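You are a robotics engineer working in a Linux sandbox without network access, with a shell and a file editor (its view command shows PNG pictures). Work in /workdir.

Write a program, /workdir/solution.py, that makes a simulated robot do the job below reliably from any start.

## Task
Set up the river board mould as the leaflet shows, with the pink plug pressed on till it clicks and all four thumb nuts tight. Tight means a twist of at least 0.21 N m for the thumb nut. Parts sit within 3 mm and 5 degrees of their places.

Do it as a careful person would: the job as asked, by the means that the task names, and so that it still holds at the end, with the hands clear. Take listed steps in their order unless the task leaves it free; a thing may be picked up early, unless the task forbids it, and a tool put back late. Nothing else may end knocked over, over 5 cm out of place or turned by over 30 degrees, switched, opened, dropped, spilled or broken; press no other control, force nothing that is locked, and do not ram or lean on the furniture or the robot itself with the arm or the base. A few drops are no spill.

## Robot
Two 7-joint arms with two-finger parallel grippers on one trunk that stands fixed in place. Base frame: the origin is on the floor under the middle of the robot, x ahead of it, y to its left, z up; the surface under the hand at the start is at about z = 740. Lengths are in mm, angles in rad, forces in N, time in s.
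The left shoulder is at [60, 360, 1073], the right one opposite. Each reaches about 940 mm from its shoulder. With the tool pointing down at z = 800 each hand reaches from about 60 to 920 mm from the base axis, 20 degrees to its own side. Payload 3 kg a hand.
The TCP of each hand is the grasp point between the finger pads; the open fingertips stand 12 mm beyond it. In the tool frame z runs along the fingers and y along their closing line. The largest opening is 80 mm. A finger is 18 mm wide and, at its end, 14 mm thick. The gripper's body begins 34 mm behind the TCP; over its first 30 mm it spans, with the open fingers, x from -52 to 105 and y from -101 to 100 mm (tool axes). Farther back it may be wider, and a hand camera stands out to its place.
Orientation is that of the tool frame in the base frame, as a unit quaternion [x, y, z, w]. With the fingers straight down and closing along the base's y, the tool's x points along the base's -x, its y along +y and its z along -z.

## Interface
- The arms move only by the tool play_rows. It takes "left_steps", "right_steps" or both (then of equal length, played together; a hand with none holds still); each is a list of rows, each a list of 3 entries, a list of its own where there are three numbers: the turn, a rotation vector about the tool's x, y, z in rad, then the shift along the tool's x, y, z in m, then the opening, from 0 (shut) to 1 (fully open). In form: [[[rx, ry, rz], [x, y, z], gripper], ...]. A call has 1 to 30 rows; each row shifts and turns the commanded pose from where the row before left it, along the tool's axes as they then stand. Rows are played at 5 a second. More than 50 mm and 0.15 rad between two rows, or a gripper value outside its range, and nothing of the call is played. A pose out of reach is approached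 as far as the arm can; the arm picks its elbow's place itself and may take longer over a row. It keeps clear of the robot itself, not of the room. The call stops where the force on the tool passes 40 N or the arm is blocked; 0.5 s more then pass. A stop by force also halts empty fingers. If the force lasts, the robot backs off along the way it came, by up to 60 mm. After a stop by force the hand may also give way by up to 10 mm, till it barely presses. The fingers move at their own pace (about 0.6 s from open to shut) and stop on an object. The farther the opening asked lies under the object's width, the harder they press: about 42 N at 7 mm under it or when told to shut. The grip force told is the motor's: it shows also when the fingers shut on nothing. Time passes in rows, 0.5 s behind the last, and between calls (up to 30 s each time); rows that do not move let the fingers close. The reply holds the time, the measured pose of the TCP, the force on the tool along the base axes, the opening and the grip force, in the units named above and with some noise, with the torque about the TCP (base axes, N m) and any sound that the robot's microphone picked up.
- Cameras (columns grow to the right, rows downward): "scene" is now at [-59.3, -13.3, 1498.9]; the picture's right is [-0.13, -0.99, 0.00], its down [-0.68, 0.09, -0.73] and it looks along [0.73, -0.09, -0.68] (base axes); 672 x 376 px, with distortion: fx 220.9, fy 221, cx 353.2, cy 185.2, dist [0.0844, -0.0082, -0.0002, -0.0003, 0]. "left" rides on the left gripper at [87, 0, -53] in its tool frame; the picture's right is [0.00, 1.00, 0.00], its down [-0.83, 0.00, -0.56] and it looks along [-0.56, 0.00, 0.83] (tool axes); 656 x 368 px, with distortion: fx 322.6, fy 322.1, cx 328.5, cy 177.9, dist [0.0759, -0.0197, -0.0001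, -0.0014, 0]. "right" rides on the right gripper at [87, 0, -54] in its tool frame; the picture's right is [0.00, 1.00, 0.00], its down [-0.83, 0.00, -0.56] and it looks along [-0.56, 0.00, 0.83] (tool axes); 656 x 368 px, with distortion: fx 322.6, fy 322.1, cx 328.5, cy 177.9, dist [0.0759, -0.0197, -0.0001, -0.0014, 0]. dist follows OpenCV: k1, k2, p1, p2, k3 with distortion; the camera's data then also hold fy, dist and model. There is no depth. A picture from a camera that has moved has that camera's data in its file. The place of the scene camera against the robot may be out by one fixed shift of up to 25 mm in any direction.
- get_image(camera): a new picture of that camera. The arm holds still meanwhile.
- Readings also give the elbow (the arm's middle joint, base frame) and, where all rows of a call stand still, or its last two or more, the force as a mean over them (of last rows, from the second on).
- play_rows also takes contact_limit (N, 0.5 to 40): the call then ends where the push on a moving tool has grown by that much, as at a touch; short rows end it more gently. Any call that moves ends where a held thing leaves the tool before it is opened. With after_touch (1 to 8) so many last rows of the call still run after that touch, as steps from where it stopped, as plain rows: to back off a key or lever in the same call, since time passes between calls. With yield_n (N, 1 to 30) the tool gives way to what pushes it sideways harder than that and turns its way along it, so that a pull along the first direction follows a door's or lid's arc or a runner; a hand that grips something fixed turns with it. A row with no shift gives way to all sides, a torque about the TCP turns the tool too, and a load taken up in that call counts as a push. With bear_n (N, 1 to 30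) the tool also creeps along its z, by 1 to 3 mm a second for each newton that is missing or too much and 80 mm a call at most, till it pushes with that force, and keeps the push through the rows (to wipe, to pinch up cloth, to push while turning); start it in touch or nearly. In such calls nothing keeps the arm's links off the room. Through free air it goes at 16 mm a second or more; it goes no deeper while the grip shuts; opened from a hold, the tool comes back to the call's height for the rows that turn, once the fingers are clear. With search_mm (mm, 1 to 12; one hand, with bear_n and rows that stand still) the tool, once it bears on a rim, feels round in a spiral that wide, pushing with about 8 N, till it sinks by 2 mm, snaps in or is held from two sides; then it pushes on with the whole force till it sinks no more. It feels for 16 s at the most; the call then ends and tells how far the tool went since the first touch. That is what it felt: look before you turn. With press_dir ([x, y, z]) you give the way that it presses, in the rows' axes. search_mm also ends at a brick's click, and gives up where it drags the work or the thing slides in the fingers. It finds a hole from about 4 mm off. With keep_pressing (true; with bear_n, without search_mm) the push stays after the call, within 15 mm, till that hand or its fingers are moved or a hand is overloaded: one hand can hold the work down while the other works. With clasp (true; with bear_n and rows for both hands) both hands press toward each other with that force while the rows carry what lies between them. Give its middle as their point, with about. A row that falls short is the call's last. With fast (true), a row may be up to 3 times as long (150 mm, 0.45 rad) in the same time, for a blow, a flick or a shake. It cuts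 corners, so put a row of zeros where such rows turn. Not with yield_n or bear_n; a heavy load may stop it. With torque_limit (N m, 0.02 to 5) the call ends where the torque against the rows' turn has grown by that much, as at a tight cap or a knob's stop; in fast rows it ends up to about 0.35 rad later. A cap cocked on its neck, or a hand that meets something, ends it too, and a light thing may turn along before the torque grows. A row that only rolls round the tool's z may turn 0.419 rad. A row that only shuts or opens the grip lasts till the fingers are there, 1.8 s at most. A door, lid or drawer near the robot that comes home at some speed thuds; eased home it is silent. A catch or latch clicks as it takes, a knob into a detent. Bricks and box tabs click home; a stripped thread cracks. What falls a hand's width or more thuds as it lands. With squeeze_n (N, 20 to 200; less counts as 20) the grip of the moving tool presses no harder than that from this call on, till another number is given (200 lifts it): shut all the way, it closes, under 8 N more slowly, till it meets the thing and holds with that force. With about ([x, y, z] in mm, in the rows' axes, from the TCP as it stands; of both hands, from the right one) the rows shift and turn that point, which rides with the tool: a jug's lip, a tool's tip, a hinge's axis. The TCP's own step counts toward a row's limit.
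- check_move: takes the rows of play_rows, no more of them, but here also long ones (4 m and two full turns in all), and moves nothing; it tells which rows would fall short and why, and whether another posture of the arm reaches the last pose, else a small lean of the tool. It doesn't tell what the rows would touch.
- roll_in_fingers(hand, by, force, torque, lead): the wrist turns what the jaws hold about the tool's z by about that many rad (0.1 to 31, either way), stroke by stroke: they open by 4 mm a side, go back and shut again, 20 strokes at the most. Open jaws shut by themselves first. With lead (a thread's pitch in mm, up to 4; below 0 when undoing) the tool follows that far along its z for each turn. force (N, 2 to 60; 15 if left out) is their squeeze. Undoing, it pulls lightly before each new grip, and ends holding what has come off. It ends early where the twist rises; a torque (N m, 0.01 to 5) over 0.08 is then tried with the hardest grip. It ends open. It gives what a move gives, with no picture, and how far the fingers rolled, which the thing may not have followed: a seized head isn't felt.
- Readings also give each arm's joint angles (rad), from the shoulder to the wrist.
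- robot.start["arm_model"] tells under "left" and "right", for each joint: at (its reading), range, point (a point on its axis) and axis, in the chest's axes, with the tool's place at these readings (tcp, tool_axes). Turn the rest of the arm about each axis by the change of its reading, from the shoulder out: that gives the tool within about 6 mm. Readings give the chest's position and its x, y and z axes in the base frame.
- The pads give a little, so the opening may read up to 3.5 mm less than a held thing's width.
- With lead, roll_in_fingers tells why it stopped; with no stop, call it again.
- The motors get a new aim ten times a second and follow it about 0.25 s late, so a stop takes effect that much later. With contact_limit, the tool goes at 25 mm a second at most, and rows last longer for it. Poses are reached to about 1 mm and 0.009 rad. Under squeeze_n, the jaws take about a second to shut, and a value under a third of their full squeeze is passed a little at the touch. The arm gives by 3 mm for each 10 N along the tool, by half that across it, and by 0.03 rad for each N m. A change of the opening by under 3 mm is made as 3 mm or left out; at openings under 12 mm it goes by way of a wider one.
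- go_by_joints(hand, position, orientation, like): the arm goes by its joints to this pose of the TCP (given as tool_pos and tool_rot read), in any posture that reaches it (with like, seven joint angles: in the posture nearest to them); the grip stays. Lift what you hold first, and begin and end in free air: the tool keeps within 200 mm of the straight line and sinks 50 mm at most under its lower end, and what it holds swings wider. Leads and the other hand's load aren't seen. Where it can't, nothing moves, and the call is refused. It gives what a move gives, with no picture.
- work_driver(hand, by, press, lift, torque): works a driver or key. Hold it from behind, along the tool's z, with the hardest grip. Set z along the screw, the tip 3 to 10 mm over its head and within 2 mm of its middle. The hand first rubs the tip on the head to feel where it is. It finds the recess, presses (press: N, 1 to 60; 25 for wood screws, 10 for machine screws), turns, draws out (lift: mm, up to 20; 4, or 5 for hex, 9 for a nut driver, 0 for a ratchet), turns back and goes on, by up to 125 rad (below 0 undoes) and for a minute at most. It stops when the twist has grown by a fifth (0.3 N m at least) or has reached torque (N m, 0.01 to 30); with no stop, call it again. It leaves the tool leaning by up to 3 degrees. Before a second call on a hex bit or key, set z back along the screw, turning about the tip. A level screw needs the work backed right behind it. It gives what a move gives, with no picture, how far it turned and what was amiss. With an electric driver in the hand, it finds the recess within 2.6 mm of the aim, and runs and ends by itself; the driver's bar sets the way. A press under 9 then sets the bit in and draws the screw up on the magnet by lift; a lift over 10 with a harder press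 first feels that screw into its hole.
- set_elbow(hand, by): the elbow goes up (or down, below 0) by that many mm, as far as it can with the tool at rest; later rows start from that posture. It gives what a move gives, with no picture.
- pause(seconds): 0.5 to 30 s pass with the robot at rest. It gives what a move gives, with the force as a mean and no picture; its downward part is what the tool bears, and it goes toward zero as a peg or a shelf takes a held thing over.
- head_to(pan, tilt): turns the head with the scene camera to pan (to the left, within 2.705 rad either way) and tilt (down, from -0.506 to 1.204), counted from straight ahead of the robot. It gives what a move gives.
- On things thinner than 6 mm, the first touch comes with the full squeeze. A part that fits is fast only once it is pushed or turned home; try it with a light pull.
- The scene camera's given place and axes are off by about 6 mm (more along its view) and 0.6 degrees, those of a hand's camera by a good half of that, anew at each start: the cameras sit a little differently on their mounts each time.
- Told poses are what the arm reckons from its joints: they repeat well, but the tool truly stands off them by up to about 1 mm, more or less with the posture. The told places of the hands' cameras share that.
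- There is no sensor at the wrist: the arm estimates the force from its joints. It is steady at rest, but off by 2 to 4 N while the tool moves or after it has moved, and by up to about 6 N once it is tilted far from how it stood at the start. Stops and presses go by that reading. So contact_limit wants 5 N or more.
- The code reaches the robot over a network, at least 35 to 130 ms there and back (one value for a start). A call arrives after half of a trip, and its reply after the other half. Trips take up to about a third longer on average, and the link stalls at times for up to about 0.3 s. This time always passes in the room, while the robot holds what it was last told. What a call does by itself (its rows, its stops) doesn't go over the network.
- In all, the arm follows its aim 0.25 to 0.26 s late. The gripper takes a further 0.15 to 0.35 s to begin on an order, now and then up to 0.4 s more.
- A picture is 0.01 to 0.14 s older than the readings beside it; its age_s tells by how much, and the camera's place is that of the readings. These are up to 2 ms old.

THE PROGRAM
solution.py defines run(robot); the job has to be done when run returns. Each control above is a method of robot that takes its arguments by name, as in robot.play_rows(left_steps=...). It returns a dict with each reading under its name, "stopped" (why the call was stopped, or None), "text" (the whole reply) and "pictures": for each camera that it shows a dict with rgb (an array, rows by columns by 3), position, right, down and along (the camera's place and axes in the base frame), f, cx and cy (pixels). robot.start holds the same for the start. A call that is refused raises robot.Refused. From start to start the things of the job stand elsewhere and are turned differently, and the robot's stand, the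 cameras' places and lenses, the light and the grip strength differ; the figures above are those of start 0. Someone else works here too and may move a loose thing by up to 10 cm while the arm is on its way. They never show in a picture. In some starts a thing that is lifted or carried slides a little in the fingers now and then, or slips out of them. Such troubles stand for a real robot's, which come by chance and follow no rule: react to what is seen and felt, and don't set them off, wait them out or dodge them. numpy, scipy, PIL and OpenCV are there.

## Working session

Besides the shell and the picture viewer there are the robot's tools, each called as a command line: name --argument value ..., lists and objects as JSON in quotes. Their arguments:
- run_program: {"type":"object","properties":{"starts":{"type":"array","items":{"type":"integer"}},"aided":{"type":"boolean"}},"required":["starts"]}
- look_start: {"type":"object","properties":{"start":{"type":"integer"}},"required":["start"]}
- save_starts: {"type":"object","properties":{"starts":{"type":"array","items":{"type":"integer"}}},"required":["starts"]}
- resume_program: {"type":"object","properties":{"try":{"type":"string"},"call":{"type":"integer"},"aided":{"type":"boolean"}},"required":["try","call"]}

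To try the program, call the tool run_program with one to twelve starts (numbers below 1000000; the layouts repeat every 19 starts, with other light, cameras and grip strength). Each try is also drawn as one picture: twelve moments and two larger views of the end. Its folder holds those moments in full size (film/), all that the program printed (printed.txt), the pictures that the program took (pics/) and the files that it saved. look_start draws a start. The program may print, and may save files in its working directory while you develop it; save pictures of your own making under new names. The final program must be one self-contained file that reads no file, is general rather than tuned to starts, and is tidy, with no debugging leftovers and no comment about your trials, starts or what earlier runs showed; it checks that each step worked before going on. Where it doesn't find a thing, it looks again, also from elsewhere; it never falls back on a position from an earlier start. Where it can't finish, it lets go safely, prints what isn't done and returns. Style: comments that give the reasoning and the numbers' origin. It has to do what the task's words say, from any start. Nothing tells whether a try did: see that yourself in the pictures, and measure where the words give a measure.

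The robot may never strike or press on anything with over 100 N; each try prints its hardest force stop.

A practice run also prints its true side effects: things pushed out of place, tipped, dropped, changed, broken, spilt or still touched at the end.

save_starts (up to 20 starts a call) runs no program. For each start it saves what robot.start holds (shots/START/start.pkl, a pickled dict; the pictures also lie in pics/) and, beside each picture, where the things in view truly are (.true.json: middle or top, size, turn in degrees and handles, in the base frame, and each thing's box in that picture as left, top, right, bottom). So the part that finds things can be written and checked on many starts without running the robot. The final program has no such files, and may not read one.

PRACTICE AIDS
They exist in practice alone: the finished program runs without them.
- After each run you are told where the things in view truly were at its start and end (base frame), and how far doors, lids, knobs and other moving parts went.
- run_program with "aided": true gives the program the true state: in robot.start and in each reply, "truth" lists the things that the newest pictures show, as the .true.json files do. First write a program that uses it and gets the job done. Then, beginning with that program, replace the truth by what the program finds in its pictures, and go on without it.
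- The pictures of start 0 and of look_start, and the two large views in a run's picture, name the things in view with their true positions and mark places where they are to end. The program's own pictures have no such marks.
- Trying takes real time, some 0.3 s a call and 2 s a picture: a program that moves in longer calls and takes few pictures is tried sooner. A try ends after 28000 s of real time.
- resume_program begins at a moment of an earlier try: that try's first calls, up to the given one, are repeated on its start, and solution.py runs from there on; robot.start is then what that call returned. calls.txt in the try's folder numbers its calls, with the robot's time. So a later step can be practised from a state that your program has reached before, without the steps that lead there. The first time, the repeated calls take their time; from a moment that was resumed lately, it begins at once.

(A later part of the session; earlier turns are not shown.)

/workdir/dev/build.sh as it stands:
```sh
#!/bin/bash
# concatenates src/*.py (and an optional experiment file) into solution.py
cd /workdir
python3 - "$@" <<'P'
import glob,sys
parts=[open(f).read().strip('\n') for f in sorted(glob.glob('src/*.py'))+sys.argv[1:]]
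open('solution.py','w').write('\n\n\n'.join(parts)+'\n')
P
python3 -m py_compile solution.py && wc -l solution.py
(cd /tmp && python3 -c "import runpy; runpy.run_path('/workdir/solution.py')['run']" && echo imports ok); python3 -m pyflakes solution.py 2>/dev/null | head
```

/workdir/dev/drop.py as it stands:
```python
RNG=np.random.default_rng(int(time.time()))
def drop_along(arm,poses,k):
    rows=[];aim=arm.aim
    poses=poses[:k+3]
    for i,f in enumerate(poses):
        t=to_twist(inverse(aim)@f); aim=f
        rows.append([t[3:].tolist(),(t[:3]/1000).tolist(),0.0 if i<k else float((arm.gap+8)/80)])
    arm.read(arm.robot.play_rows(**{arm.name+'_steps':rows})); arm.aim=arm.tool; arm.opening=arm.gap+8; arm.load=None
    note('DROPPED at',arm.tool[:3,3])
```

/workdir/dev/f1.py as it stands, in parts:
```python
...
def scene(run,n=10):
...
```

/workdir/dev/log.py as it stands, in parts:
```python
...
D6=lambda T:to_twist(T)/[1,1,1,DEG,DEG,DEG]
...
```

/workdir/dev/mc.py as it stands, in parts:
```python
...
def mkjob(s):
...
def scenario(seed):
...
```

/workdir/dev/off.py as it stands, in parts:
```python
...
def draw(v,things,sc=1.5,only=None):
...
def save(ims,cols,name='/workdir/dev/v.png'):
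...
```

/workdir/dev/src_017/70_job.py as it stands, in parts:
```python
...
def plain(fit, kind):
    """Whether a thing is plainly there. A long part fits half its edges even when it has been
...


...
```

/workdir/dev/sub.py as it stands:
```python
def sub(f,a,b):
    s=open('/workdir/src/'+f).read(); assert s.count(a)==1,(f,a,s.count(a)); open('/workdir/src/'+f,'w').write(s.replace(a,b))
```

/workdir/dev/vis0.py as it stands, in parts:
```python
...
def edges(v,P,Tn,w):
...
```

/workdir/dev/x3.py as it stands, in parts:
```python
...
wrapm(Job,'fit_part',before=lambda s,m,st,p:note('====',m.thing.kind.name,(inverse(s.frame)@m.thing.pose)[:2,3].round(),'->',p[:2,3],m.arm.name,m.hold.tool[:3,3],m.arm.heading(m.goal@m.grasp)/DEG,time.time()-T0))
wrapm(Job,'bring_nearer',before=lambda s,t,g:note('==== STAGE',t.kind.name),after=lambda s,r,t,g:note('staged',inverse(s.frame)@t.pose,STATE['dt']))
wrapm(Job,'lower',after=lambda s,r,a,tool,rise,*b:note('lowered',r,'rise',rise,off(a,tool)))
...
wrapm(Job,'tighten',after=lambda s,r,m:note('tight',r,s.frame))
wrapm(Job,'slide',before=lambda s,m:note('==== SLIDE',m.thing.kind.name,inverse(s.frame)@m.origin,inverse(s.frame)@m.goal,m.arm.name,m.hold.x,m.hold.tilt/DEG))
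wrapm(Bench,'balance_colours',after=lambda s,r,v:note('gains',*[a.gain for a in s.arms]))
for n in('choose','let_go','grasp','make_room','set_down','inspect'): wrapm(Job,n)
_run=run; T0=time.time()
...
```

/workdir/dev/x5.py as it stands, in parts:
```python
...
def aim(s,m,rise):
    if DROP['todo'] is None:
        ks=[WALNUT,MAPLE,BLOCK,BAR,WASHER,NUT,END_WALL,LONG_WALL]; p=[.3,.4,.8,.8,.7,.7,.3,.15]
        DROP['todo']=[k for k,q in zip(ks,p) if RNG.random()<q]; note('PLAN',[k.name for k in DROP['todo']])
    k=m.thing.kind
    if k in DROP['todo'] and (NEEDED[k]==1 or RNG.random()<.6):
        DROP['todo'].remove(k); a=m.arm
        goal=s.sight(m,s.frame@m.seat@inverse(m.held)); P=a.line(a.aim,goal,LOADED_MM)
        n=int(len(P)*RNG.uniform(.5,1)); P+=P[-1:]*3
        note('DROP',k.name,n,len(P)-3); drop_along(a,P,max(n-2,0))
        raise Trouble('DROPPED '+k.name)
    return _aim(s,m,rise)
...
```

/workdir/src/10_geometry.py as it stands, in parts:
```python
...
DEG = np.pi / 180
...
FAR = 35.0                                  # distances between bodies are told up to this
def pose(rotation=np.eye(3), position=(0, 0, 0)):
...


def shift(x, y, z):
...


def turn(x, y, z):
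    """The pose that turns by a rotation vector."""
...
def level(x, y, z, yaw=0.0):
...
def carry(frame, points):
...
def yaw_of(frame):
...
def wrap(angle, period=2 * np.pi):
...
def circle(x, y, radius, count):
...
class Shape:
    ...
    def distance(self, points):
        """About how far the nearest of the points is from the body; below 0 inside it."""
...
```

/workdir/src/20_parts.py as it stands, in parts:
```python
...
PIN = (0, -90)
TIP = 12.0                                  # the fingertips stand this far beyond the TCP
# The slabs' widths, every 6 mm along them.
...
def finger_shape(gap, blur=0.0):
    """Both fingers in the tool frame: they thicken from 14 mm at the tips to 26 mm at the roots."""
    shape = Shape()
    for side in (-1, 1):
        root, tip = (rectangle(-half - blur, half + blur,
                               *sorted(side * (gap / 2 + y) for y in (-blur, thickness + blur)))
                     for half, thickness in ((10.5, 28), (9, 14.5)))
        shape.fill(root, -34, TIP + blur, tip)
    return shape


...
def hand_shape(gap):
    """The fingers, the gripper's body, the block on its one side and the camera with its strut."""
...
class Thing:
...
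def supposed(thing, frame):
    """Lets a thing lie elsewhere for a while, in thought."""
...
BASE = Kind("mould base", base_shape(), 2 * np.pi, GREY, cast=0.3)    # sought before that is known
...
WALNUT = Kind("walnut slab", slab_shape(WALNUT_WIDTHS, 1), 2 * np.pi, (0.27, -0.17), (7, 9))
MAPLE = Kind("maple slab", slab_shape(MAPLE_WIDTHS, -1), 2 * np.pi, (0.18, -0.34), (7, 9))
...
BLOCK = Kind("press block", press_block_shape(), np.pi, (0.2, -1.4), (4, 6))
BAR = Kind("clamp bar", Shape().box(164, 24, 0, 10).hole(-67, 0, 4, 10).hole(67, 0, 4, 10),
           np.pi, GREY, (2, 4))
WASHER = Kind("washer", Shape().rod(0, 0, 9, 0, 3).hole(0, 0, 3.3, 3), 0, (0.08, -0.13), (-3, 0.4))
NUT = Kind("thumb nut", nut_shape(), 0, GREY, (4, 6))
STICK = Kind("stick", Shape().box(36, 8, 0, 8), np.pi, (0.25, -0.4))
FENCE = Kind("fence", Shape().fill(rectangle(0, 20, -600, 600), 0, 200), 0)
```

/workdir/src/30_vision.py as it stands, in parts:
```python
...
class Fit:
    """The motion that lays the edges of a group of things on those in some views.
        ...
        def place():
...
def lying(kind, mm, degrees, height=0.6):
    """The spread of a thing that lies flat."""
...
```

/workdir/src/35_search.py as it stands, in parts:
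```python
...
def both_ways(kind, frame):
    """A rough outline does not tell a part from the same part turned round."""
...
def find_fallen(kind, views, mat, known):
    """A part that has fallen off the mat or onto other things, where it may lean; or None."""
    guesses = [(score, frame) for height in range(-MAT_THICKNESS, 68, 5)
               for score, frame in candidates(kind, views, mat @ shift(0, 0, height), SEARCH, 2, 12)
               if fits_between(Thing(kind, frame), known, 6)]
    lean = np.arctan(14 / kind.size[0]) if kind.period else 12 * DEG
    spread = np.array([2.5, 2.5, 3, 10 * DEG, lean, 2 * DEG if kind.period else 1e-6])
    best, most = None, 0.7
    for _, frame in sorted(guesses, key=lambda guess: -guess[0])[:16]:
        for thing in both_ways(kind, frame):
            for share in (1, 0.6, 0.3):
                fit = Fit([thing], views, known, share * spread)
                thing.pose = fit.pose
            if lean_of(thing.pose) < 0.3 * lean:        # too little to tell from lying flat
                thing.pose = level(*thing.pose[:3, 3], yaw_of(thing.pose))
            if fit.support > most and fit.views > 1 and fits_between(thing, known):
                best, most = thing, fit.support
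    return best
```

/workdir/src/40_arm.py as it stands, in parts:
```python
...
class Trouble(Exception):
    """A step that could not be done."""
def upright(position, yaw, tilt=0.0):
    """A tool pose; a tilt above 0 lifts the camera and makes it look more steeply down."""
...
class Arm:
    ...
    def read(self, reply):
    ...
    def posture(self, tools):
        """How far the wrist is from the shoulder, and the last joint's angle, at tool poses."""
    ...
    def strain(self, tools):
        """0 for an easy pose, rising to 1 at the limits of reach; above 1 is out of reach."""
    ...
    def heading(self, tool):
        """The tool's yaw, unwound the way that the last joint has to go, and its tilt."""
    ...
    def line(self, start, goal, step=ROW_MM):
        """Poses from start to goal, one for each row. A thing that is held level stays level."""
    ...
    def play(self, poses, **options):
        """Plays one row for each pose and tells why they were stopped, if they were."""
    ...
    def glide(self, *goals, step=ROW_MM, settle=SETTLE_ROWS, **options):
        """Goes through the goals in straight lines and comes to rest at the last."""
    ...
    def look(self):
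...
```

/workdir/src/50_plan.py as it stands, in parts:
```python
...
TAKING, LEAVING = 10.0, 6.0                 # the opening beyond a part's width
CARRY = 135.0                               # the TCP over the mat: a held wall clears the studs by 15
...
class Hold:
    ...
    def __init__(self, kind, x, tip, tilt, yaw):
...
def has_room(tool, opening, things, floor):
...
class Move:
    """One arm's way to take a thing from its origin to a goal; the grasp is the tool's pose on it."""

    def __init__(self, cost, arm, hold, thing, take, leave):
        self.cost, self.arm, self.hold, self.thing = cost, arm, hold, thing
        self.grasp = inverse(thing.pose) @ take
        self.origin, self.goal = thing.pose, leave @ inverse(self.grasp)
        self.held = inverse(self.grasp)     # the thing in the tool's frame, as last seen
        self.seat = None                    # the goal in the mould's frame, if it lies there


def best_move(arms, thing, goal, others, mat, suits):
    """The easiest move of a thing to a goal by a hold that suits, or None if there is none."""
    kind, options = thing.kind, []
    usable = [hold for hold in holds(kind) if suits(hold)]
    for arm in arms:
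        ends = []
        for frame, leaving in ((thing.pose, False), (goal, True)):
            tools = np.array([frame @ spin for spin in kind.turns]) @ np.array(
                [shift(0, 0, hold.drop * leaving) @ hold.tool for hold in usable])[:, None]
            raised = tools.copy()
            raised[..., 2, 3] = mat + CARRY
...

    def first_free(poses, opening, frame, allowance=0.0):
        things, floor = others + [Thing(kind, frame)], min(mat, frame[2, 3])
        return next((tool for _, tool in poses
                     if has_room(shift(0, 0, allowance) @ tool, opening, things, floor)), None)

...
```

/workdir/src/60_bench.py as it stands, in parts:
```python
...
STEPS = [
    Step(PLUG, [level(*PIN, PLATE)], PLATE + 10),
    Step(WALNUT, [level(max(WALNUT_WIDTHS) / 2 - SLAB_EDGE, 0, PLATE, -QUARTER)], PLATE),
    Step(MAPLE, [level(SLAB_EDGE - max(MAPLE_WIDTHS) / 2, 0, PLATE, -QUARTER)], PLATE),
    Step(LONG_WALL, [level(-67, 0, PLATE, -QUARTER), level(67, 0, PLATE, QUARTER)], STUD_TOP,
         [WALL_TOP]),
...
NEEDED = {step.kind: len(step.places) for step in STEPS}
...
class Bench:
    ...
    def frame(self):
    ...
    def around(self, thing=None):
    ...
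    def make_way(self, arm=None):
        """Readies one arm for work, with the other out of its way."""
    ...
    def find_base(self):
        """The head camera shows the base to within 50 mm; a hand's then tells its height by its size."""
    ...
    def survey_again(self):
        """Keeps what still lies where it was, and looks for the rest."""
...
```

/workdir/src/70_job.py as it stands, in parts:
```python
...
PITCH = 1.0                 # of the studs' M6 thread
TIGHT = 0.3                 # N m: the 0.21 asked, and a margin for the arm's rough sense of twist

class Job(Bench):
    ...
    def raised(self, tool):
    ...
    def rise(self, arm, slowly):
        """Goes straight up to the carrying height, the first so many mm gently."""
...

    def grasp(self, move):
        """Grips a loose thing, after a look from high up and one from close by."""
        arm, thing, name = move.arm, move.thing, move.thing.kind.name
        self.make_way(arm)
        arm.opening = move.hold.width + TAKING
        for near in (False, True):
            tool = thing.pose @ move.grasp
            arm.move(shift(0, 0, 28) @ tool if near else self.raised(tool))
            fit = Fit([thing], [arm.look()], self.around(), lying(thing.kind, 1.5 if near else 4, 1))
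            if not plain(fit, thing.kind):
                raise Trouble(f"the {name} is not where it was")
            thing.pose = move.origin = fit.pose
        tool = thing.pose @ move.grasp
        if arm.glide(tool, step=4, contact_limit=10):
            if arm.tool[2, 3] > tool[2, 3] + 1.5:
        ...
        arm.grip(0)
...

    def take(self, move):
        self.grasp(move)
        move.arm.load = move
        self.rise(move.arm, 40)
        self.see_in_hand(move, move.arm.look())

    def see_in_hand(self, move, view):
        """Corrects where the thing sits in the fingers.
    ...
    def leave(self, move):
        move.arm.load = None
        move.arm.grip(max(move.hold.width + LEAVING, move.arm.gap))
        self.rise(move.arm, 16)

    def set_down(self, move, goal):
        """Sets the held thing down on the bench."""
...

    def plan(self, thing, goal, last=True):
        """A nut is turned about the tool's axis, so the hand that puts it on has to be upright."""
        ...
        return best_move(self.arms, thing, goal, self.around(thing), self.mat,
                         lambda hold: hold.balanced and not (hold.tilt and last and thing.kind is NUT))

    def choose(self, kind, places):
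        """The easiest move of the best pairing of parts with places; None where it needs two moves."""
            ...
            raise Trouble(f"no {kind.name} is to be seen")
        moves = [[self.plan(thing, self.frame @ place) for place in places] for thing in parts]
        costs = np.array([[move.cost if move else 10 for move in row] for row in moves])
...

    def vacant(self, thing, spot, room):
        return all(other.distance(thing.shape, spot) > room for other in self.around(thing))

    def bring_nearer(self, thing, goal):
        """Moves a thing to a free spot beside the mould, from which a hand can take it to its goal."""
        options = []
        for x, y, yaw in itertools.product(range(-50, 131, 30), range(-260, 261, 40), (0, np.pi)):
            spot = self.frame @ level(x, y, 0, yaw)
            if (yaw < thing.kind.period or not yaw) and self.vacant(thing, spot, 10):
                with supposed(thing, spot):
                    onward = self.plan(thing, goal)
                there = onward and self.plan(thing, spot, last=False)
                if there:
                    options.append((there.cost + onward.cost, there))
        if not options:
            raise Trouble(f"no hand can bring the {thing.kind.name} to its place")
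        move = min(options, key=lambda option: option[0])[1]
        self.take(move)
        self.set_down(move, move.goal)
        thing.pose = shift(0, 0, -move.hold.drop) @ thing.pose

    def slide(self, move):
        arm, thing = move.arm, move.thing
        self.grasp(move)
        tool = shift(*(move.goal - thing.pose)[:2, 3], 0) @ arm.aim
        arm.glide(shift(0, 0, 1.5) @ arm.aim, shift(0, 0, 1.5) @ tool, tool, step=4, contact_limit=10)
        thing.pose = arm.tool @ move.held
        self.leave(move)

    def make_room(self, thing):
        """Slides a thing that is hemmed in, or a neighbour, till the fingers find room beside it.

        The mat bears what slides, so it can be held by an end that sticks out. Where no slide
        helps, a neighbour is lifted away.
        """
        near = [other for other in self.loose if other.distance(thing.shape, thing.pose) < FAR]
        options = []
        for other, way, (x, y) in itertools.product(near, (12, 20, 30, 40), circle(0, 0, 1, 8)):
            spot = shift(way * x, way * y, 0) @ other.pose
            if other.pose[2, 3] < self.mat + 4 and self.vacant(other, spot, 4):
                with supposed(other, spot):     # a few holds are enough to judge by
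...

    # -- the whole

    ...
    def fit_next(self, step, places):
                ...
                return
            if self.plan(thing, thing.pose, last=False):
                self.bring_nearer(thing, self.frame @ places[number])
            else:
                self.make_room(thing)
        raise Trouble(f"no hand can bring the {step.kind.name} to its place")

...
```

View /workdir/dev/v.png

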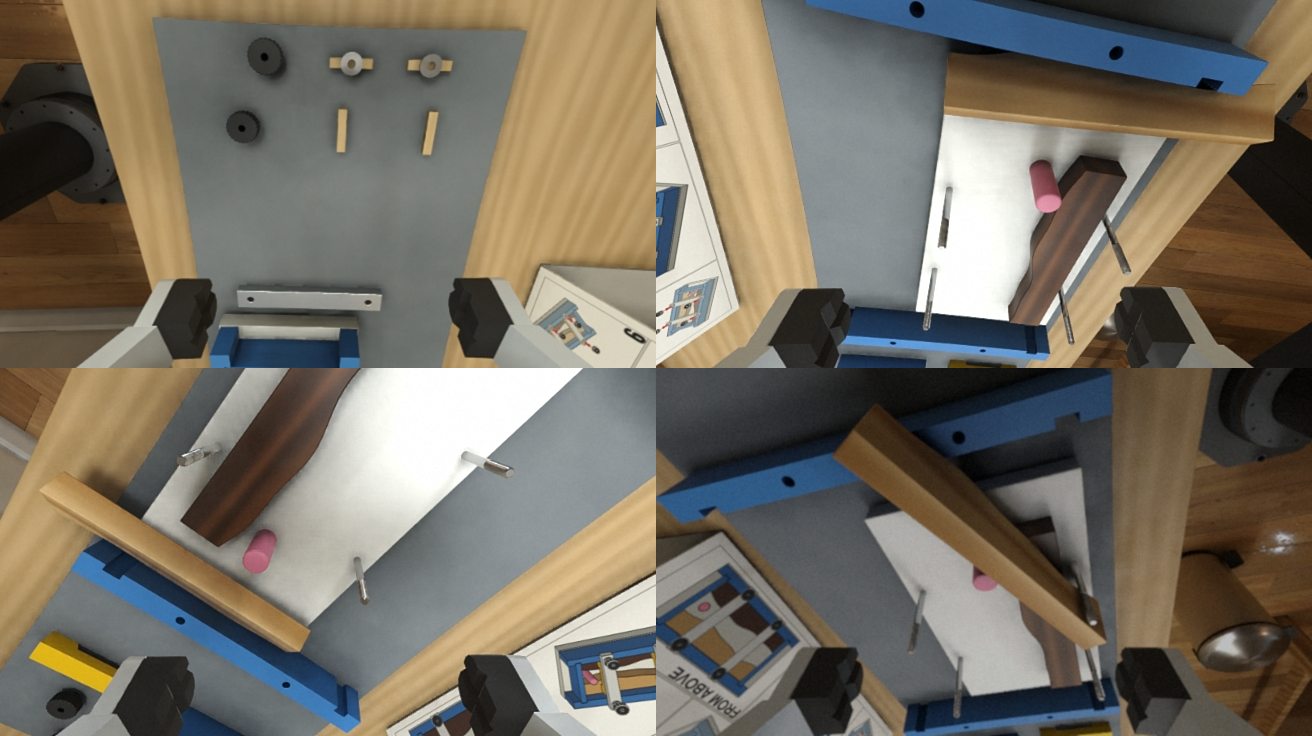

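```bash
cd /workdir; python3 - <<'E'
exec(open('/workdir/dev/sub.py').read())
B='60_bench.py'; J='70_job.py'; P='50_plan.py'; S='35_search.py'
sub(P,'''    def __init__(self, cost, arm, hold, thing, take, leave):
        self.cost, self.arm, self.hold, self.thing = cost, arm, hold, thing
''','''    def __init__(self, cost, arm, hold, thing, take, leave, cant):
        self.cost, self.arm, self.hold, self.thing = cost, arm, hold, thing
        self.cant = cant                    # the hand's turn in taking, which the thing then follows
''')
sub(P,'''def best_move(arms, thing, goal, others, mat, suits):
    """The easiest move of a thing to a goal by a hold that suits, or None if there is none."""
''','''def best_move(arms, thing, goal, others, mat, suits, cants=(0,)):
    """The easiest move of a thing to a goal by a hold that suits, or None if there is none.

    The hand may be canted sideways by some degrees, to lift one end of its body over a neighbour.
    """
''')
s=open('src/'+P).read(); a=s.index('    def first_free(')
s=s[:a]+'''    def first_free(arm, poses, opening, frame, cant=np.eye(4), allowance=0.0):
        things, floor = others + [Thing(kind, frame)], min(mat, frame[2, 3])
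        return next((tool for _, tool in poses if arm.strain(tool @ cant) < 1
                     and has_room(shift(0, 0, allowance) @ tool @ cant, opening, things, floor)), None)

    options.sort(key=lambda option: option[0])
    for degrees, (cost, arm, hold, takes, leaves) in itertools.product(cants, options):
        cant = turn(degrees * DEG, 0, 0)
        # In taking a thing, the fingertips may all but touch what it lies on.
        take = first_free(arm, takes, hold.width + TAKING, thing.pose, cant, hold.drop * (hold.lowest > 0))
        leave = None if take is None else first_free(arm, leaves, hold.width + LEAVING, goal)
        if leave is not None:
            return Move(cost + abs(degrees) / 5, arm, hold, thing, take, leave, cant)
    return None
'''
open('src/'+P,'w').write(s)
sub(J,'''            tool = thing.pose @ move.grasp
            arm.move(shift''','''            tool = thing.pose @ move.grasp @ move.cant
            arm.move(shift''')
sub(J,'''        tool = thing.pose @ move.grasp
        if arm.glide''','''        tool = thing.pose @ move.grasp @ move.cant
        if arm.glide''')
sub(J,'''    def plan(self, thing, goal, last=True):''','''    def plan(self, thing, goal, last=True, cants=(0,)):''')
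sub(J,'''                         lambda hold: hold.balanced and not (hold.tilt and last and thing.kind is NUT))
''','''                         lambda hold: hold.balanced and not (hold.tilt and last and thing.kind is NUT),
                         cants)
''')
s=open('src/'+J).read(); a=s.index('    def bring_nearer('); b=s.index('    # -- the whole')
s=s[:a]+'''    def set_aside(self, thing, goal, cants=(0,)):
        """Moves a thing to a free spot beside the mould, from which a hand can take it to a goal."""
        options = []
        for x, y, yaw in itertools.product(range(-50, 131, 30), range(-300, 301, 40), (0, np.pi)):
            spot = self.frame @ level(x, y, 0, yaw)
            if (yaw < thing.kind.period or not yaw) and self.vacant(thing, spot, 10):
                with supposed(thing, spot):
                    onward = self.plan(thing, goal)
                there = onward and self.plan(thing, spot, False, cants)
                if there:
                    options.append((there.cost + onward.cost, there))
        if not options:
            raise Trouble(f"there is no place to set the {thing.kind.name} down")
        move = min(options, key=lambda option: option[0])[1]
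        self.take(move)
        self.set_down(move, move.goal)
        thing.pose = shift(0, 0, -move.hold.drop) @ thing.pose

    def best_slide(self, thing, near):
        """The shortest slide of one of the near things that leaves room to lift a thing, or None.

        The mat bears what slides, so it can be held by an end that sticks out.
        """
        options = []
        for other, way in itertools.product(near, circle(0, 0, 1, 8)):
            for length in (12, 20, 30, 45, 60, 75, 90):
                spot = shift(*length * way, 0) @ other.pose
                if abs(other.pose[2, 3] - self.mat) > 3 or not self.vacant(other, spot, 4):
                    break
                with supposed(other, spot):     # a few holds are enough to judge by
                    lift = best_move(self.arms, thing, thing.pose, self.around(thing), self.mat,
                                     lambda hold: hold.balanced and hold.x % 20 == 0)
                if lift:
                    options.append((lift.cost + length / 40, other, spot))
                    break
        moves = (best_move(self.arms, other, spot, self.around(other), self.mat, lambda hold: True)
                 for _, other, spot in sorted(options, key=lambda option: option[0]))
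        return next(filter(None, moves), None)

    def slide(self, move):
        arm, thing = move.arm, move.thing
        self.grasp(move)
        tool = shift(*(move.goal - thing.pose)[:2, 3], 0) @ arm.aim
        arm.glide(shift(0, 0, 1.5) @ arm.aim, shift(0, 0, 1.5) @ tool, tool, step=4, contact_limit=10)
        thing.pose = arm.tool @ move.held
        self.leave(move)

    def make_room(self, thing, goal):
        """Frees a thing that is hemmed in: by a slide, by a canted hold or by lifting a neighbour."""
        gaps = {other: other.distance(thing.shape, thing.pose) for other in self.loose}
        near = sorted((other for other in gaps if gaps[other] < FAR), key=gaps.get)
        move = self.best_slide(thing, near)
        if move:
            return self.slide(move)
        for cant in (6, -6, 15, -15):
            if self.plan(thing, self.in_the_air(thing), False, [cant]):
                return self.set_aside(thing, goal, [cant])
        for other in near:
            if other is not thing and self.plan(other, self.in_the_air(other), False):
                return self.set_aside(other, other.pose)
        raise Trouble(f"no hand can take hold of the {thing.kind.name}")

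'''+s[b:]
s=s.replace('''            if self.plan(thing, thing.pose, last=False):
                self.bring_nearer(thing, self.frame @ places[number])
            else:
                self.make_room(thing)
''','''            free = self.plan(thing, self.in_the_air(thing), False)
            (self.set_aside if free else self.make_room)(thing, self.frame @ places[number])
''')
s=s.replace('''    def vacant(self,''','''    def in_the_air(self, thing):
        """A goal at which nothing is in the way, to ask whether a thing can be taken at all."""
        return level(*thing.pose[:2, 3], self.mat + CARRY - 30, yaw_of(thing.pose))

    def vacant(self,''')
open('src/'+J,'w').write(s)
sub(S,'''        for thing in both_ways(kind, frame):
            for share in (1, 0.6, 0.3):
''','''        top = shift(0, 0, kind.size[2])
        for thing in [way for roll in (0, 0.5, -0.5)
                      for way in both_ways(kind, frame @ top @ turn(roll, 0, 0) @ inverse(top))]:
            for share in (1, 0.6, 0.3):
''')
sub(S,'''key=lambda guess: -guess[0])[:16]:''','''key=lambda guess: -guess[0])[:10]:''')
sub(S,'''SEARCH, 2, 12)''','''SEARCH, 3 if kind.period else 2, 12)''')
E
sed -i "s/wrapm(Job,'bring_nearer',before=lambda s,t,g:note('==== STAGE',t.kind.name),after=lambda s,r,t,g:/wrapm(Job,'set_aside',before=lambda s,t,g,*c:note('==== STAGE',t.kind.name,c),after=lambda s,r,t,g,*c:/" dev/x3.py
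cat > dev/f3.py <<'E'
__name__='x'; exec(open('/workdir/dev/f1.py').read()); exec(open('/workdir/dev/mc.py').read().split('\n',1)[1])
K={k.name:k for k in [BASE,STICK,FENCE,*NEEDED]}
class Stop(Exception): pass
def g(s,m): s.m=m; raise Stop
Job.grasp=g
def steps(j,kind,places):
    B=inverse(j.frame)
    for _ in range(4):
        t0=time.time()
        try: j.fit_next(next(s for s in STEPS if s.kind is kind),places)
        except Stop:
            m=j.m; print('  ',m.thing.kind.name,D6(B@m.origin),'->',D6(B@m.goal),m.arm.name,m.hold.x,m.hold.tilt/DEG,D6(m.cant)[3],'%.0fs'%(time.time()-t0),flush=True); m.thing.pose=shift(0,0,-m.hold.drop)@m.goal
            if m.seat is not None: break
        except Trouble as e: print('  FAIL',e); break
def state(run):
    s,R,arms,V=scene(run); f=[f for f in R['fits'] if f['by']=='grasp'][-1]
    j=mkjob(s); j.arms=[arms['right'],arms['left']]; T=[Thing(K[n],p) for n,p in f['others']]; B=T[0].pose
    j.fixed=[t for t in T if t.kind in(STICK,FENCE)]; T=[t for t in T if t not in j.fixed]
    j.mould=[t for t in T if abs((inverse(B)@t.pose)[1,3])<130]; j.loose=[t for t in T if t not in j.mould]
    return j,V
if 'a' in sys.argv[1]:
    j,V=state('23_5'); j.loose.append(Thing(BAR,level(744,33,752,-2*DEG))); steps(j,BAR,[level(0,55,56)])
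    j.loose[-1].pose=j.frame@level(0,175,0); steps(j,BAR,[level(0,55,56)])
    j.loose.pop(); j.mould=[t for t in j.mould if t.kind not in(BAR,BLOCK)]; j.loose.append(Thing(BLOCK,j.frame@level(-10,215,0))); steps(j,BLOCK,[level(0,55,40)])
if 'b' in sys.argv[1]:
  ims=[]
  for run in('23_7','23_6'):
    j,V=state(run); views=[v() for v in V[-12:]]; t0=time.time()
    t=find_fallen(MAPLE,views,j.frame,j.mould+j.loose); print(run,t and D6(inverse(j.frame)@t.pose),time.time()-t0)
    if t: ims+=[draw(views[k],j.mould+j.loose+[t],1,[t]) for k in(-5,-4)]; j.loose.append(t); steps(j,MAPLE,list(STEPS[2].places))
  if ims: save(ims,2)
E
(python3 dev/f3.py a > dev/o1.txt 2>&1 & python3 dev/f3.py b > dev/o2.txt 2>&1; wait); cat dev/o1.txt dev/o2.txt
```

```text
  FAIL no hand can take hold of the clamp bar
  FAIL no hand can take hold of the clamp bar
   press block [-10. 215.   0.   0.   0.  -0.] -> [ 70. 300.   0.   0.   0.   0.] left 0 0.0 6.000000000000001 68s
   press block [ 70. 300.   0.   0.   0.   0.] -> [-0. 55. 40. -0.  0.  0.] left -10 -5.0 0.0 0s
23_7 None 128.8723704814911
23_6 [ -25.52 -149.4    12.05   42.88   -1.53    3.94] 110.83318090438843
  FAIL no hand can take hold of the maple slab
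```

```bash
cd /workdir; cat > dev/x6.py <<'E'
def work(s):
    views=[s.find_base()]; b=s.mould[0]; b.pose=b.pose@turn(0,0,wrap(yaw_of(b.pose),np.pi)-yaw_of(b.pose))
    T=s.robot.start['truth']; tb=[t for t in (T['things'] if isinstance(T,dict) else T) if t['name']=='mould base'][0]
    B=b.pose=level(*tb['centre'][:2],752,(tb['yaw']+90)*DEG)
    for a,kind,x,y,dx,dy,f in((s.arms[0],MAPLE,20,-249,0,20,6),(s.arms[0],BLOCK,-35,-315,0,20,10),(s.arms[1],WALNUT,20,249,0,-20,12),(s.arms[1],NUT,-38,372,-20,0,6),(s.arms[1],BLOCK,-35,315,-25,0,6)):
        s.make_way(a); a.opening=0
        tool=B@upright((x,y,kind.size[2]+TIP),-a.side*np.pi/2)
        a.move(s.raised(tool),shift(0,0,6)@tool); a.glide(shift(0,0,-3)@tool,step=2,contact_limit=6)
        a.play([a.aim]*4,bear_n=f)
        a.play(a.line(a.aim,shift(*B[:2,:2]@[dx,dy],0)@a.aim,3),bear_n=f)
        s.rise(a,10)
    s.make_way(); s.robot.get_image(camera='scene')
Job.work=work
E
dev/build.sh dev/log.py dev/x3.py dev/x6.py
```

```text
1710 solution.py
imports ok
```

run_program --starts '[7]' --aided true

```text
start 7: the program ran to its end; ended at 82 s after 37 calls; force stops 0; side effects: none; picture: runs/024_start7/film.png
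truly, at the start (base frame, mm): mould base middle [722.0, -154.0, 792.0], turned -90.0 degrees; long wall middle [766.0, 32.0, 770.0], turned -180.0 degrees; end wall middle [836.0, 162.0, 770.0], turned -90.0 degrees; walnut slab middle [741.0, 95.0, 762.0], turned 0.0 degrees; press block middle [686.0, 161.0, 760.0], turned -90.0 degrees; clamp bar middle [810.0, 216.0, 765.0], turned -90.0 degrees; long wall middle [768.0, -340.0, 770.0], turned 0.0 degrees; end wall middle [838.0, -468.0, 770.0], turned -90.0 degrees; maple slab middle [743.0, -403.0, 762.0], turned -180.0 degrees; press block middle [688.0, -469.0, 760.0], turned -90.0 degrees; clamp bar middle [813.0, -524.0, 765.0], turned -90.0 degrees; thick washer middle [775.0, 274.0, 761.0], turned -90.0 degrees; thick washer middle [840.0, 275.0, 761.0], turned -90.0 degrees; thick washer middle [778.0, -582.0, 761.0], turned -90.0 degrees; thick washer middle [843.0, -581.0, 761.0], turned -90.0 degrees; thumb nut middle [682.0, 218.0, 760.0], turned 0.0 degrees
truly, at the end (base frame, mm): mould base middle [722.0, -154.0, 792.0], turned -90.0 degrees; long wall middle [766.0, 32.0, 770.0], turned -180.0 degrees; end wall middle [836.0, 162.0, 770.0], turned -90.0 degrees; walnut slab middle [743.0, 77.0, 762.0], turned 5.0 degrees; press block middle [663.0, 161.0, 760.0], turned -90.0 degrees; clamp bar middle [810.0, 216.0, 765.0], turned -90.0 degrees; long wall middle [768.0, -340.0, 770.0], turned 0.0 degrees; end wall middle [838.0, -468.0, 770.0], turned -90.0 degrees; maple slab middle [744.0, -386.0, 762.0], turned -177.0 degrees; press block middle [688.0, -449.0, 760.0], turned -90.0 degrees; clamp bar middle [813.0, -524.0, 765.0], turned -90.0 degrees; thick washer middle [775.0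, 274.0, 761.0], turned -90.0 degrees; thick washer middle [840.0, 275.0, 761.0], turned -90.0 degrees; thick washer middle [778.0, -582.0, 761.0], turned -90.0 degrees; thick washer middle [843.0, -581.0, 761.0], turned -90.0 degrees; thumb nut middle [666.0, 218.0, 760.0], turned 0.0 degrees
The mould is set up.
```

```bash
cd /workdir; grep "bear_n\|contact_limit" runs/024_start7/log.txt | cut -c1-230 | sed 's/  */ /g; s/J \[[^]]*\]//' | head -15
```

```text
5 play {right: 7, contact_limit: 6} t 21.6 [ 742.1 -402.7 783.9] F [-0.6 0.3 0.1]  gap 0.0 30.9 stopped in row 7 (right hand): TOUCH 
6 play {right: 4, bear_n: 6} t 22.9 [ 742.2 -402.7 783.9] F [-3.7 0.5 6. ]  gap 0.0 30.3 
7 play {right: 7, bear_n: 6} t 24.9 [ 743.4 -384.4 784. ] F [ 0.3 -3.2 4.4]  gap 0.0 30.2 
11 play {right: 7, contact_limit: 6} t 32.5 [ 686.8 -468.7 779.9] F [-0.5 1.2 1.1]  gap 0.0 30.2 stopped in row 7 (right hand): TOUCH 
12 play {right: 4, bear_n: 10} t 33.9 [ 687.3 -468.8 779.9] F [-3.5 1.7 11. ]  gap 0.0 29.9 
13 play {right: 7, bear_n: 10} t 35.8 [ 688.6 -449.9 779.7] F [ 0.6 -2.1 10.5]  gap 0.0 30.5 
18 play {left: 7, contact_limit: 6} t 49.0 [741.6 94.5 784.6] F [-0.9 0.6 1.1]  gap 0.0 29.9 stopped in row 6 (left hand): TOUCH 
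19 play {left: 4, bear_n: 12} t 50.3 [741.8 94.4 784.6] F [-6.1 2.7 11.7]  gap 0.0 29.8 
20 play {left: 7, bear_n: 12} t 52.3 [744.3 76.3 784.7] F [ 0.7 6.3 13.2]  gap 0.0 30.2 
25 play {left: 7, contact_limit: 6} t 61.2 [684.4 217.7 780.8] F [0.5 0.5 1.4]  gap 0.0 30.0 stopped in row 6 (left hand): TOUCH 
26 play {left: 4, bear_n: 6} t 62.5 [684.7 217.6 780.8] F [-1. 0.9 5.5]  gap 0.0 30.3 
27 play {left: 7, bear_n: 6} t 64.5 [665.8 217.6 780.6] F [2.6 0.4 6.5]  gap 0.0 30.3 
31 play {left: 7, contact_limit: 6} t 71.6 [687. 161. 780.4] F [0.5 1.1 0.7]  gap 0.0 30.0 stopped in row 5 (left hand): TOUCH 
32 play {left: 4, bear_n: 6} t 72.9 [688.3 160.6 780.4] F [-2.1 1.2 6. ]  gap 0.0 30.5 
33 play {left: 9, bear_n: 6} t 75.3 [664.2 161. 780.4] F [2. 2.2 5.1]  gap 0.0 30.5 
```

```bash
cd /workdir; cat > src/50_plan.py <<'E'
# ---------------------------------------------------------------- choosing a grip

ROOM = 1.5                                  # the least room between the hand and anything
HOVER = ROOM + 0.6                          # a height at which the fingertips surely have that
TAKING, LEAVING = 10.0, 6.0                 # the opening beyond a part's width
CARRY = 135.0                               # the TCP over the mat: a held wall clears the studs
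TILTS = np.arange(-25, 31, 5) * DEG


class Hold:
    """A way to hold a part from above, across its width, at a place x along it.

    The hand may tilt about its closing line, which reaches farther; it grips less well then.
    """

    def __init__(self, kind, x, tip, tilt, yaw):
        def span(half):
            outline = kind.shape.edges[:, 0]
            return outline[abs(outline[:, 0] - x) < half, 1]

        self.width, contact = np.ptp(span(PAD)), (max(tip, 0) + kind.size[2]) / 2
        self.taking, self.leaving = self.width + TAKING, self.width + LEAVING
        centre = (x, span(PAD).min() + self.width / 2, contact)
        self.x, self.tilt, self.lowest = x, tilt, tip - PAD * abs(np.sin(tilt))
        self.tool = upright(centre, yaw, tilt) @ shift(0, 0, (contact - tip) / np.cos(tilt) - TIP)
        # Where the fingertips reach under the part, it is let go that much over its place.
        self.drop = max(0.0, HOVER - self.lowest)
        # A slab swivels in the fingers where its wavy edge meets only the rim of a pad.
        slant = (self.width - np.ptp(span(4))) * bool(kind.period)
        self.cost = abs(x) / 40 + abs(tilt) / (15 * DEG) + abs(tip - kind.tips[0]) / 6 + 3 * slant


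class Touch:
    """Stands in for a hold: the shut fingers hover over the middle of a part's top."""

    taking = leaving = drop = lowest = 0.0

    def __init__(self, kind, tilt, yaw):
        self.tool = (upright((0, 0, kind.size[2] + HOVER), yaw, tilt)
                     @ shift(PAD * np.sign(tilt), 0, -TIP))
        self.cost = abs(tilt) / (15 * DEG)


@functools.lru_cache(maxsize=None)
def holds(kind):
    """More than 40 mm from its middle a long part would droop in the fingers."""
    offsets = range(-40, 41, 5) if kind.period else [0]
    yaws = (0, np.pi) if kind.period > np.pi else (0,)
    ways = list(itertools.product(offsets, kind.tips, TILTS, yaws))
    if kind is WASHER:                      # flat on the mat, the pads' lower corners have to do
        ways += [(-6 * np.sign(tilt), kind.tips[1] + PAD * abs(np.sin(tilt)), tilt, 0)
                 for tilt in TILTS if tilt]
    return [Hold(kind, *way) for way in ways]


def touches(kind):
    return [Touch(kind, tilt, yaw) for tilt in TILTS for yaw in np.arange(4) * np.pi / 2]


def has_room(tool, opening, things, floor):
    hand = hand_shape(round(opening))
    nearest_first = sorted(things, key=lambda thing: norm(thing.pose[:3, 3] - tool[:3, 3]))
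    return (carry(tool, hand.skin)[:, 2].min() > floor + ROOM
            and all(thing.distance(hand, tool) > ROOM for thing in nearest_first))


class Move:
    """One arm's way to bring a thing from its origin to a goal."""

    def __init__(self, cost, arm, hold, thing, take, leave):
        self.cost, self.arm, self.hold, self.thing = cost, arm, hold, thing
        self.grasp = inverse(thing.pose) @ take     # the tool in the thing's frame, as planned
        self.held = inverse(self.grasp)             # the thing in the tool's frame, as last seen
        self.origin, self.goal = thing.pose, leave @ self.held
        self.seat = None                            # the goal in the mould's frame, if it is there


def best_move(arms, thing, goal, ways, others, mat):
    """The easiest move of a thing to a goal by one of some holds, or None if there is none."""
    kind, options = thing.kind, []
    for arm in arms:
        ends = []
        for frame, leaving in ((thing.pose, False), (goal, True)):
            tools = np.array([frame @ spin for spin in kind.turns]) @ np.array(
                [shift(0, 0, hold.drop * leaving) @ hold.tool for hold in ways])[:, None]
            raised = tools.copy()
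            raised[..., 2, 3] = mat + CARRY
            strain = np.maximum(arm.strain(tools), arm.strain(raised))
            costs = np.where(strain < 1, 1.5 * strain + 0.05 * abs(arm.posture(tools)[1]), np.inf)
            ends.append([[(cost[i], tool[i]) for i in np.argsort(cost) if cost[i] < np.inf]
                         for cost, tool in zip(costs, tools)])
        options += [(hold.cost + takes[0][0] + leaves[0][0], arm, hold, takes, leaves)
                    for hold, takes, leaves in zip(ways, *ends) if takes and leaves]

    def first_free(poses, opening, frame, allowance=0.0):
        things, floor = others + [Thing(kind, frame)], min(mat, frame[2, 3])
        return next((tool for _, tool in poses
                     if has_room(shift(0, 0, allowance) @ tool, opening, things, floor)), None)

    for cost, arm, hold, takes, leaves in sorted(options, key=lambda option: option[0]):
        # In taking a thing, the fingertips may all but touch what it lies on.
        take = first_free(takes, hold.taking, thing.pose, hold.drop * (hold.lowest > 0))
        leave = None if take is None else first_free(leaves, hold.leaving, goal)
        if leave is not None:
            return Move(cost, arm, hold, thing, take, leave)
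    return None
E
python3 - <<'E'
exec(open('/workdir/dev/sub.py').read())
B='60_bench.py'; J='70_job.py'; P='50_plan.py'; S='35_search.py'
sub('20_parts.py','''TIP = 12.0 ''','''PAD = 9.0                                   # half a finger's width
TIP = 12.0 ''')
sub('20_parts.py','((10.5, 28), (9, 14.5))','((PAD + 1.5, 28), (PAD, 14.5))')
sub(S,'''        top = shift(0, 0, kind.size[2])
        for thing in [way for roll in (0, 0.5, -0.5)
                      for way in both_ways(kind, frame @ top @ turn(roll, 0, 0) @ inverse(top))]:
''','''        for thing in both_ways(kind, frame):
''')
sub(S,'[:10]:','[:16]:')
s=open('src/'+J).read()
a=s.index('    def grasp('); b=s.index('        if arm.glide(tool, step=4')
s=s[:a]+'''    def approach(self, move):
        """Looks at a loose thing from high up and from close by; returns the tool's pose on it."""
        arm, thing = move.arm, move.thing
        self.make_way(arm)
        arm.opening = move.hold.taking
        for near in (False, True):
            tool = thing.pose @ move.grasp
            arm.move(shift(0, 0, 28) @ tool if near else self.raised(tool))
            fit = Fit([thing], [arm.look()], self.around(), lying(thing.kind, 1.5 if near else 4, 1))
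            if not plain(fit, thing.kind):
                raise Trouble(f"the {thing.kind.name} is not where it was")
            thing.pose = move.origin = fit.pose
        return thing.pose @ move.grasp

    def take(self, move):
        """Grips a loose thing and lifts it."""
        arm, name, tool = move.arm, move.thing.kind.name, self.approach(move)
'''+s[b:]
s=s.replace('''
    def take(self, move):
        self.grasp(move)
        move.arm.load = move
        self.rise(move.arm, 40)
        self.see_in_hand(move, move.arm.look())
''','''        arm.load = move
        self.rise(arm, 40)
        self.see_in_hand(move, arm.look())
''')
s=s.replace('move.hold.width + LEAVING','move.hold.leaving')
a=s.index('    def plan('); b=s.index('    def choose(')
s=s[:a]+'''    def plan(self, thing, goal, ways=None):
        """The easiest move of a thing to a goal that no loose thing lies on, or None."""
        if any(other.distance(thing.shape, goal) < -0.5 for other in self.loose if other is not thing):
            return None
        return best_move(self.arms, thing, goal, ways or holds(thing.kind), self.around(thing), self.mat)

    def plan_fitting(self, thing, goal):
        """A nut is turned about the tool's axis, so the hand that puts it on has to be upright."""
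        return self.plan(thing, goal, [hold for hold in holds(thing.kind)
                                       if thing.kind is not NUT or not hold.tilt])

    def can_lift(self, thing, ways=None):
        return best_move(self.arms, thing, thing.pose, ways or holds(thing.kind),
                         self.around(thing), self.mat)

'''+s[b:]
s=s.replace('[self.plan(thing, self.frame @ place) for place in places]','[self.plan_fitting(thing, self.frame @ place) for place in places]')
a=s.index('    def in_the_air('); b=s.index('    # -- the whole')
s=s[:a]+'''    def vacant(self, thing, spot, room):
        return all(other.distance(thing.shape, spot) > room for other in self.around(thing))

    def set_aside(self, thing, goal):
        """Moves a thing to a free spot beside the mould, from which a hand can take it to a goal."""
        options = []
        for x, y, yaw in itertools.product(range(*ON_THE_MAT, 30), range(-260, 261, 40), (0, np.pi)):
            spot = self.frame @ level(x, y, 0, yaw)
            if (yaw < thing.kind.period or not yaw) and self.vacant(thing, spot, 10):
                with supposed(thing, spot):
                    onward = self.plan_fitting(thing, goal)
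                there = onward and self.plan(thing, spot)
                if there:
                    options.append((there.cost + onward.cost, there))
        if not options:
            raise Trouble(f"there is no place to set the {thing.kind.name} down")
        move = min(options, key=lambda option: option[0])[1]
        self.take(move)
        self.set_down(move, move.goal)
        thing.pose = shift(0, 0, -move.hold.drop) @ thing.pose

    def best_drag(self, thing, near):
        """The easiest drag of one of the near things that leaves room to lift a thing, or None.

        Walls and the plug would topple. A drag is rough, so it goes 6 mm farther than it has to.
        """
        few = [hold for hold in holds(thing.kind) if hold.x % 20 == 0 or thing.kind is WASHER]
        low = [other for other in near
               if other.kind.size[2] < 25 and abs(other.pose[2, 3] - self.mat) < 3]
        options = []
        for other, way in itertools.product(low, circle(0, 0, 1, 8)):
            for length in range(12, 100, 8):
                short, spot = (shift(*way * far, 0) @ other.pose for far in (length - 6, length))
                if not self.vacant(other, spot, 4):
                    break
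                with supposed(other, short):
                    lift = self.can_lift(thing, few)
                if lift and ON_THE_MAT[0] < (inverse(self.frame) @ spot)[0, 3] < ON_THE_MAT[1]:
                    with supposed(other, spot):
                        lift = self.can_lift(thing, few)
                    drag = lift and self.plan(other, spot, touches(other.kind))
                    if drag:
                        options.append((lift.cost + drag.cost + length / 40, drag))
                        break
        return min(options, key=lambda option: option[0], default=(0, None))[1]

    def drag(self, move):
        """Bears on a thing with the shut fingers, which cling to it better than the mat does."""
        arm, tool = move.arm, self.approach(move)
        arm.glide(shift(0, 0, -HOVER - 3) @ tool, step=2, contact_limit=6)
        arm.play([arm.aim] * 4, bear_n=6)
        goal = shift(*(move.goal - move.thing.pose)[:2, 3], 0) @ arm.aim
        arm.glide(goal, step=3, settle=0, bear_n=6)
        self.rise(arm, 16)

    def make_room(self, thing):
        """Frees a thing that is hemmed in, by a drag or else by lifting a neighbour away."""
        gaps = {other: other.distance(thing.shape, thing.pose) for other in self.loose}
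        near = sorted((other for other in gaps if gaps[other] < FAR), key=gaps.get)
        move = self.best_drag(thing, near)
        if move:
            self.drag(move)
            self.survey_again()
            return
        neighbour = next(filter(self.can_lift, near), None)
        if neighbour is None:
            raise Trouble(f"no hand can take hold of the {thing.kind.name}")
        self.set_aside(neighbour, neighbour.pose)

'''+s[b:]
s=s.replace('''            free = self.plan(thing, self.in_the_air(thing), False)
            (self.set_aside if free else self.make_room)(thing, self.frame @ places[number])
''','''            if self.can_lift(thing):
                self.set_aside(thing, self.frame @ places[number])
            else:
                self.make_room(thing)
''')
s=s.replace('''TIGHT = 0.3 ''','''ON_THE_MAT = (-50, 131)     # along the mould's x, the middle of a part is safely on the mat here
TIGHT = 0.3 ''')
open('src/'+J,'w').write(s)
E
sed -i "s/wrapm(Job,'slide',before=lambda s,m:note('==== SLIDE',m.thing.kind.name,inverse(s.frame)@m.origin,inverse(s.frame)@m.goal,m.arm.name,m.hold.x,m.hold.tilt\/DEG))/wrapm(Job,'drag',before=lambda s,m:note('==== DRAG',m.thing.kind.name,inverse(s.frame)@m.origin,inverse(s.frame)@m.goal,m.arm.name,m.arm.heading(m.goal@m.grasp)\/DEG))/; s/'grasp','make_room'/'take','make_room'/" dev/x3.py
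cat > dev/mc2.py <<'E'
import sys
__name__='x'; exec(open('/workdir/dev/mc.py').read())
class Stop(Exception): pass
def g(s,m): s.m=m; raise Stop
Job.approach=g
def steps(j,st,tag,t):
    B=inverse(j.frame); t0=time.time(); log=[tag,t.kind.name,D6(B@t.pose)[:2].round()]
    j.loose=[x for x in j.loose if x is t or x.kind is not t.kind or norm((x.pose-t.pose)[:2,3])>0]; ch=j.choose
    def choose(kind,places):
        ms=[j.plan_fitting(t,j.frame@p) for p in places]; i=int(np.argmin([m.cost if m else 10 for m in ms])); return t,i,ms[i]
    j.choose=choose
    for _ in range(4):
        try: j.fit_next(st,list(st.places))
        except Stop:
            m=j.m
            if m.seat is not None: log.append('OK'); break
            log.append(f"{type(m.hold).__name__} {m.thing.kind.name[:6]} {D6(B@m.goal)[:2].round()} {(m.arm.heading(m.goal@m.grasp)/DEG).round()}"); m.thing.pose=shift(0,0,-m.hold.drop)@m.goal
        except Trouble as e: log.append('FAIL '+str(e)[:20]); break
    print(*log,'%.0fs'%(time.time()-t0),flush=True)
for seed in eval(sys.argv[1]):
    xy=None
    if isinstance(seed,tuple): seed,*xy=seed
    s,j,st,t=scenario(seed)
    if xy: t.pose=j.frame@level(*xy,0)
    steps(j,st,seed,t)
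E
(python3 dev/mc2.py "[(47,24,170),(47,0,175),(0,-10,215),59,92,2,20,36,44,83,91]" > dev/o1.txt 2>&1 & python3 dev/mc2.py "[103,116,152,209,241,295,30,58,60,94,111,108]" > dev/o2.txt 2>&1; wait); cat dev/o1.txt dev/o2.txt
```

```text
47 clamp bar [ 24. 170.] Touch clamp  [ 19. 238.] [-4.  0.  0.] OK 17s
47 clamp bar [  0. 175.] Touch clamp  [ -4. 235.] [-4.  0.  0.] OK 13s
0 press block [-10. 215.] Touch press  [  3. 230.] [-3.  0.  0.] OK 17s
59 press block [ 63. 322.] Touch press  [ 72. 314.] [-2.  0.  0.] OK 4s
92 press block [ 54. 335.] Touch press  [ 54. 315.] [1. 0. 0.] OK 18s
2 maple slab [  73. -230.] Touch maple  [  73. -258.] [-0.  0.  0.] OK 18s
20 maple slab [ -26. -240.] Touch maple  [ -26. -252.] [-3.  0.  0.] OK 24s
36 walnut slab [-52. 244.] Touch walnut [-43. 252.] [-0.  0.  0.] OK 27s
44 walnut slab [ 68. 237.] Touch walnut [ 69. 257.] [3. 0. 0.] OK 16s
83 maple slab [  94. -225.] Touch maple  [  95. -253.] [-2.  0.  0.] OK 13s
91 maple slab [ -26. -273.] Touch maple  [ -26. -261.] [-1.  0.  0.] OK 17s
103 maple slab [ -45. -226.] Touch maple  [ -44. -254.] [-2.  0.  0.] OK 22s
116 walnut slab [ 86. 225.] Touch walnut [ 62. 251.] [  2.   0. -15.] OK 13s
152 walnut slab [-50. 230.] Touch walnut [-31. 250.] [-1.  0.  0.] OK 38s
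209 maple slab [  68. -245.] Touch maple  [  77. -253.] [-1.  0.  0.] OK 13s
241 walnut slab [-27. 274.] Touch press  [-35. 327.] [1. 0. 0.] OK 12s
295 walnut slab [-12. 225.] Touch walnut [-14. 253.] [-3.  0.  0.] OK 29s
30 maple slab [ -21. -230.] Touch maple  [ -41. -251.] [-1.  0.  0.] OK 20s
58 maple slab [ -21. -240.] Touch maple  [  -7. -254.] [-0.  0.  0.] OK 21s
60 maple slab [  62. -240.] Touch maple  [  77. -253.] [-3.  0.  0.] OK 15s
94 maple slab [  78. -234.] Touch maple  [  77. -254.] [2. 0. 0.] OK 12s
111 walnut slab [ 74. 238.] Touch walnut [ 60. 252.] [ 0.  0. -5.] OK 12s
108 washer [166. 468.] FAIL no hand can take hol 41s
```

```bash
cd /workdir; sed -i 's/^RNG=.*/import os; RNG=np.random.default_rng(int.from_bytes(os.urandom(4),"big"))/' dev/drop.py; sed -i 's/p=\[.3,.4,.8,.8,.7,.7,.3,.15\]/p=[0,0,.9,.9,.9,.9,0,0]/' dev/x5.py; cat > dev/x7.py <<'E'
_sv=Job.survey
def survey(s):
    _sv(s)
    for k,sg in((WALNUT,1),(MAPLE,-1)):
        if RNG.random()<.7:
            t=next(t for t in s.loose if t.kind is k); goal=s.frame@level(RNG.uniform(-20,80),sg*RNG.choice([228,232,270]),0)
            m=s.plan(t,goal,touches(k))
            if m: s.drag(m)
    t=[t for t in s.loose if t.kind is WASHER][int(RNG.integers(4))]; sg=np.sign((inverse(s.frame)@t.pose)[1,3])
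    m=s.plan(t,s.frame@level(158,sg*425,0)) or s.plan(t,s.frame@level(20,sg*410,0))
    if m: s.take(m); s.set_down(m,m.goal)
    s.survey_again()
Job.survey=survey
E
dev/build.sh dev/log.py dev/x3.py dev/drop.py dev/x5.py dev/x7.py
```

```text
1768 solution.py
imports ok
```

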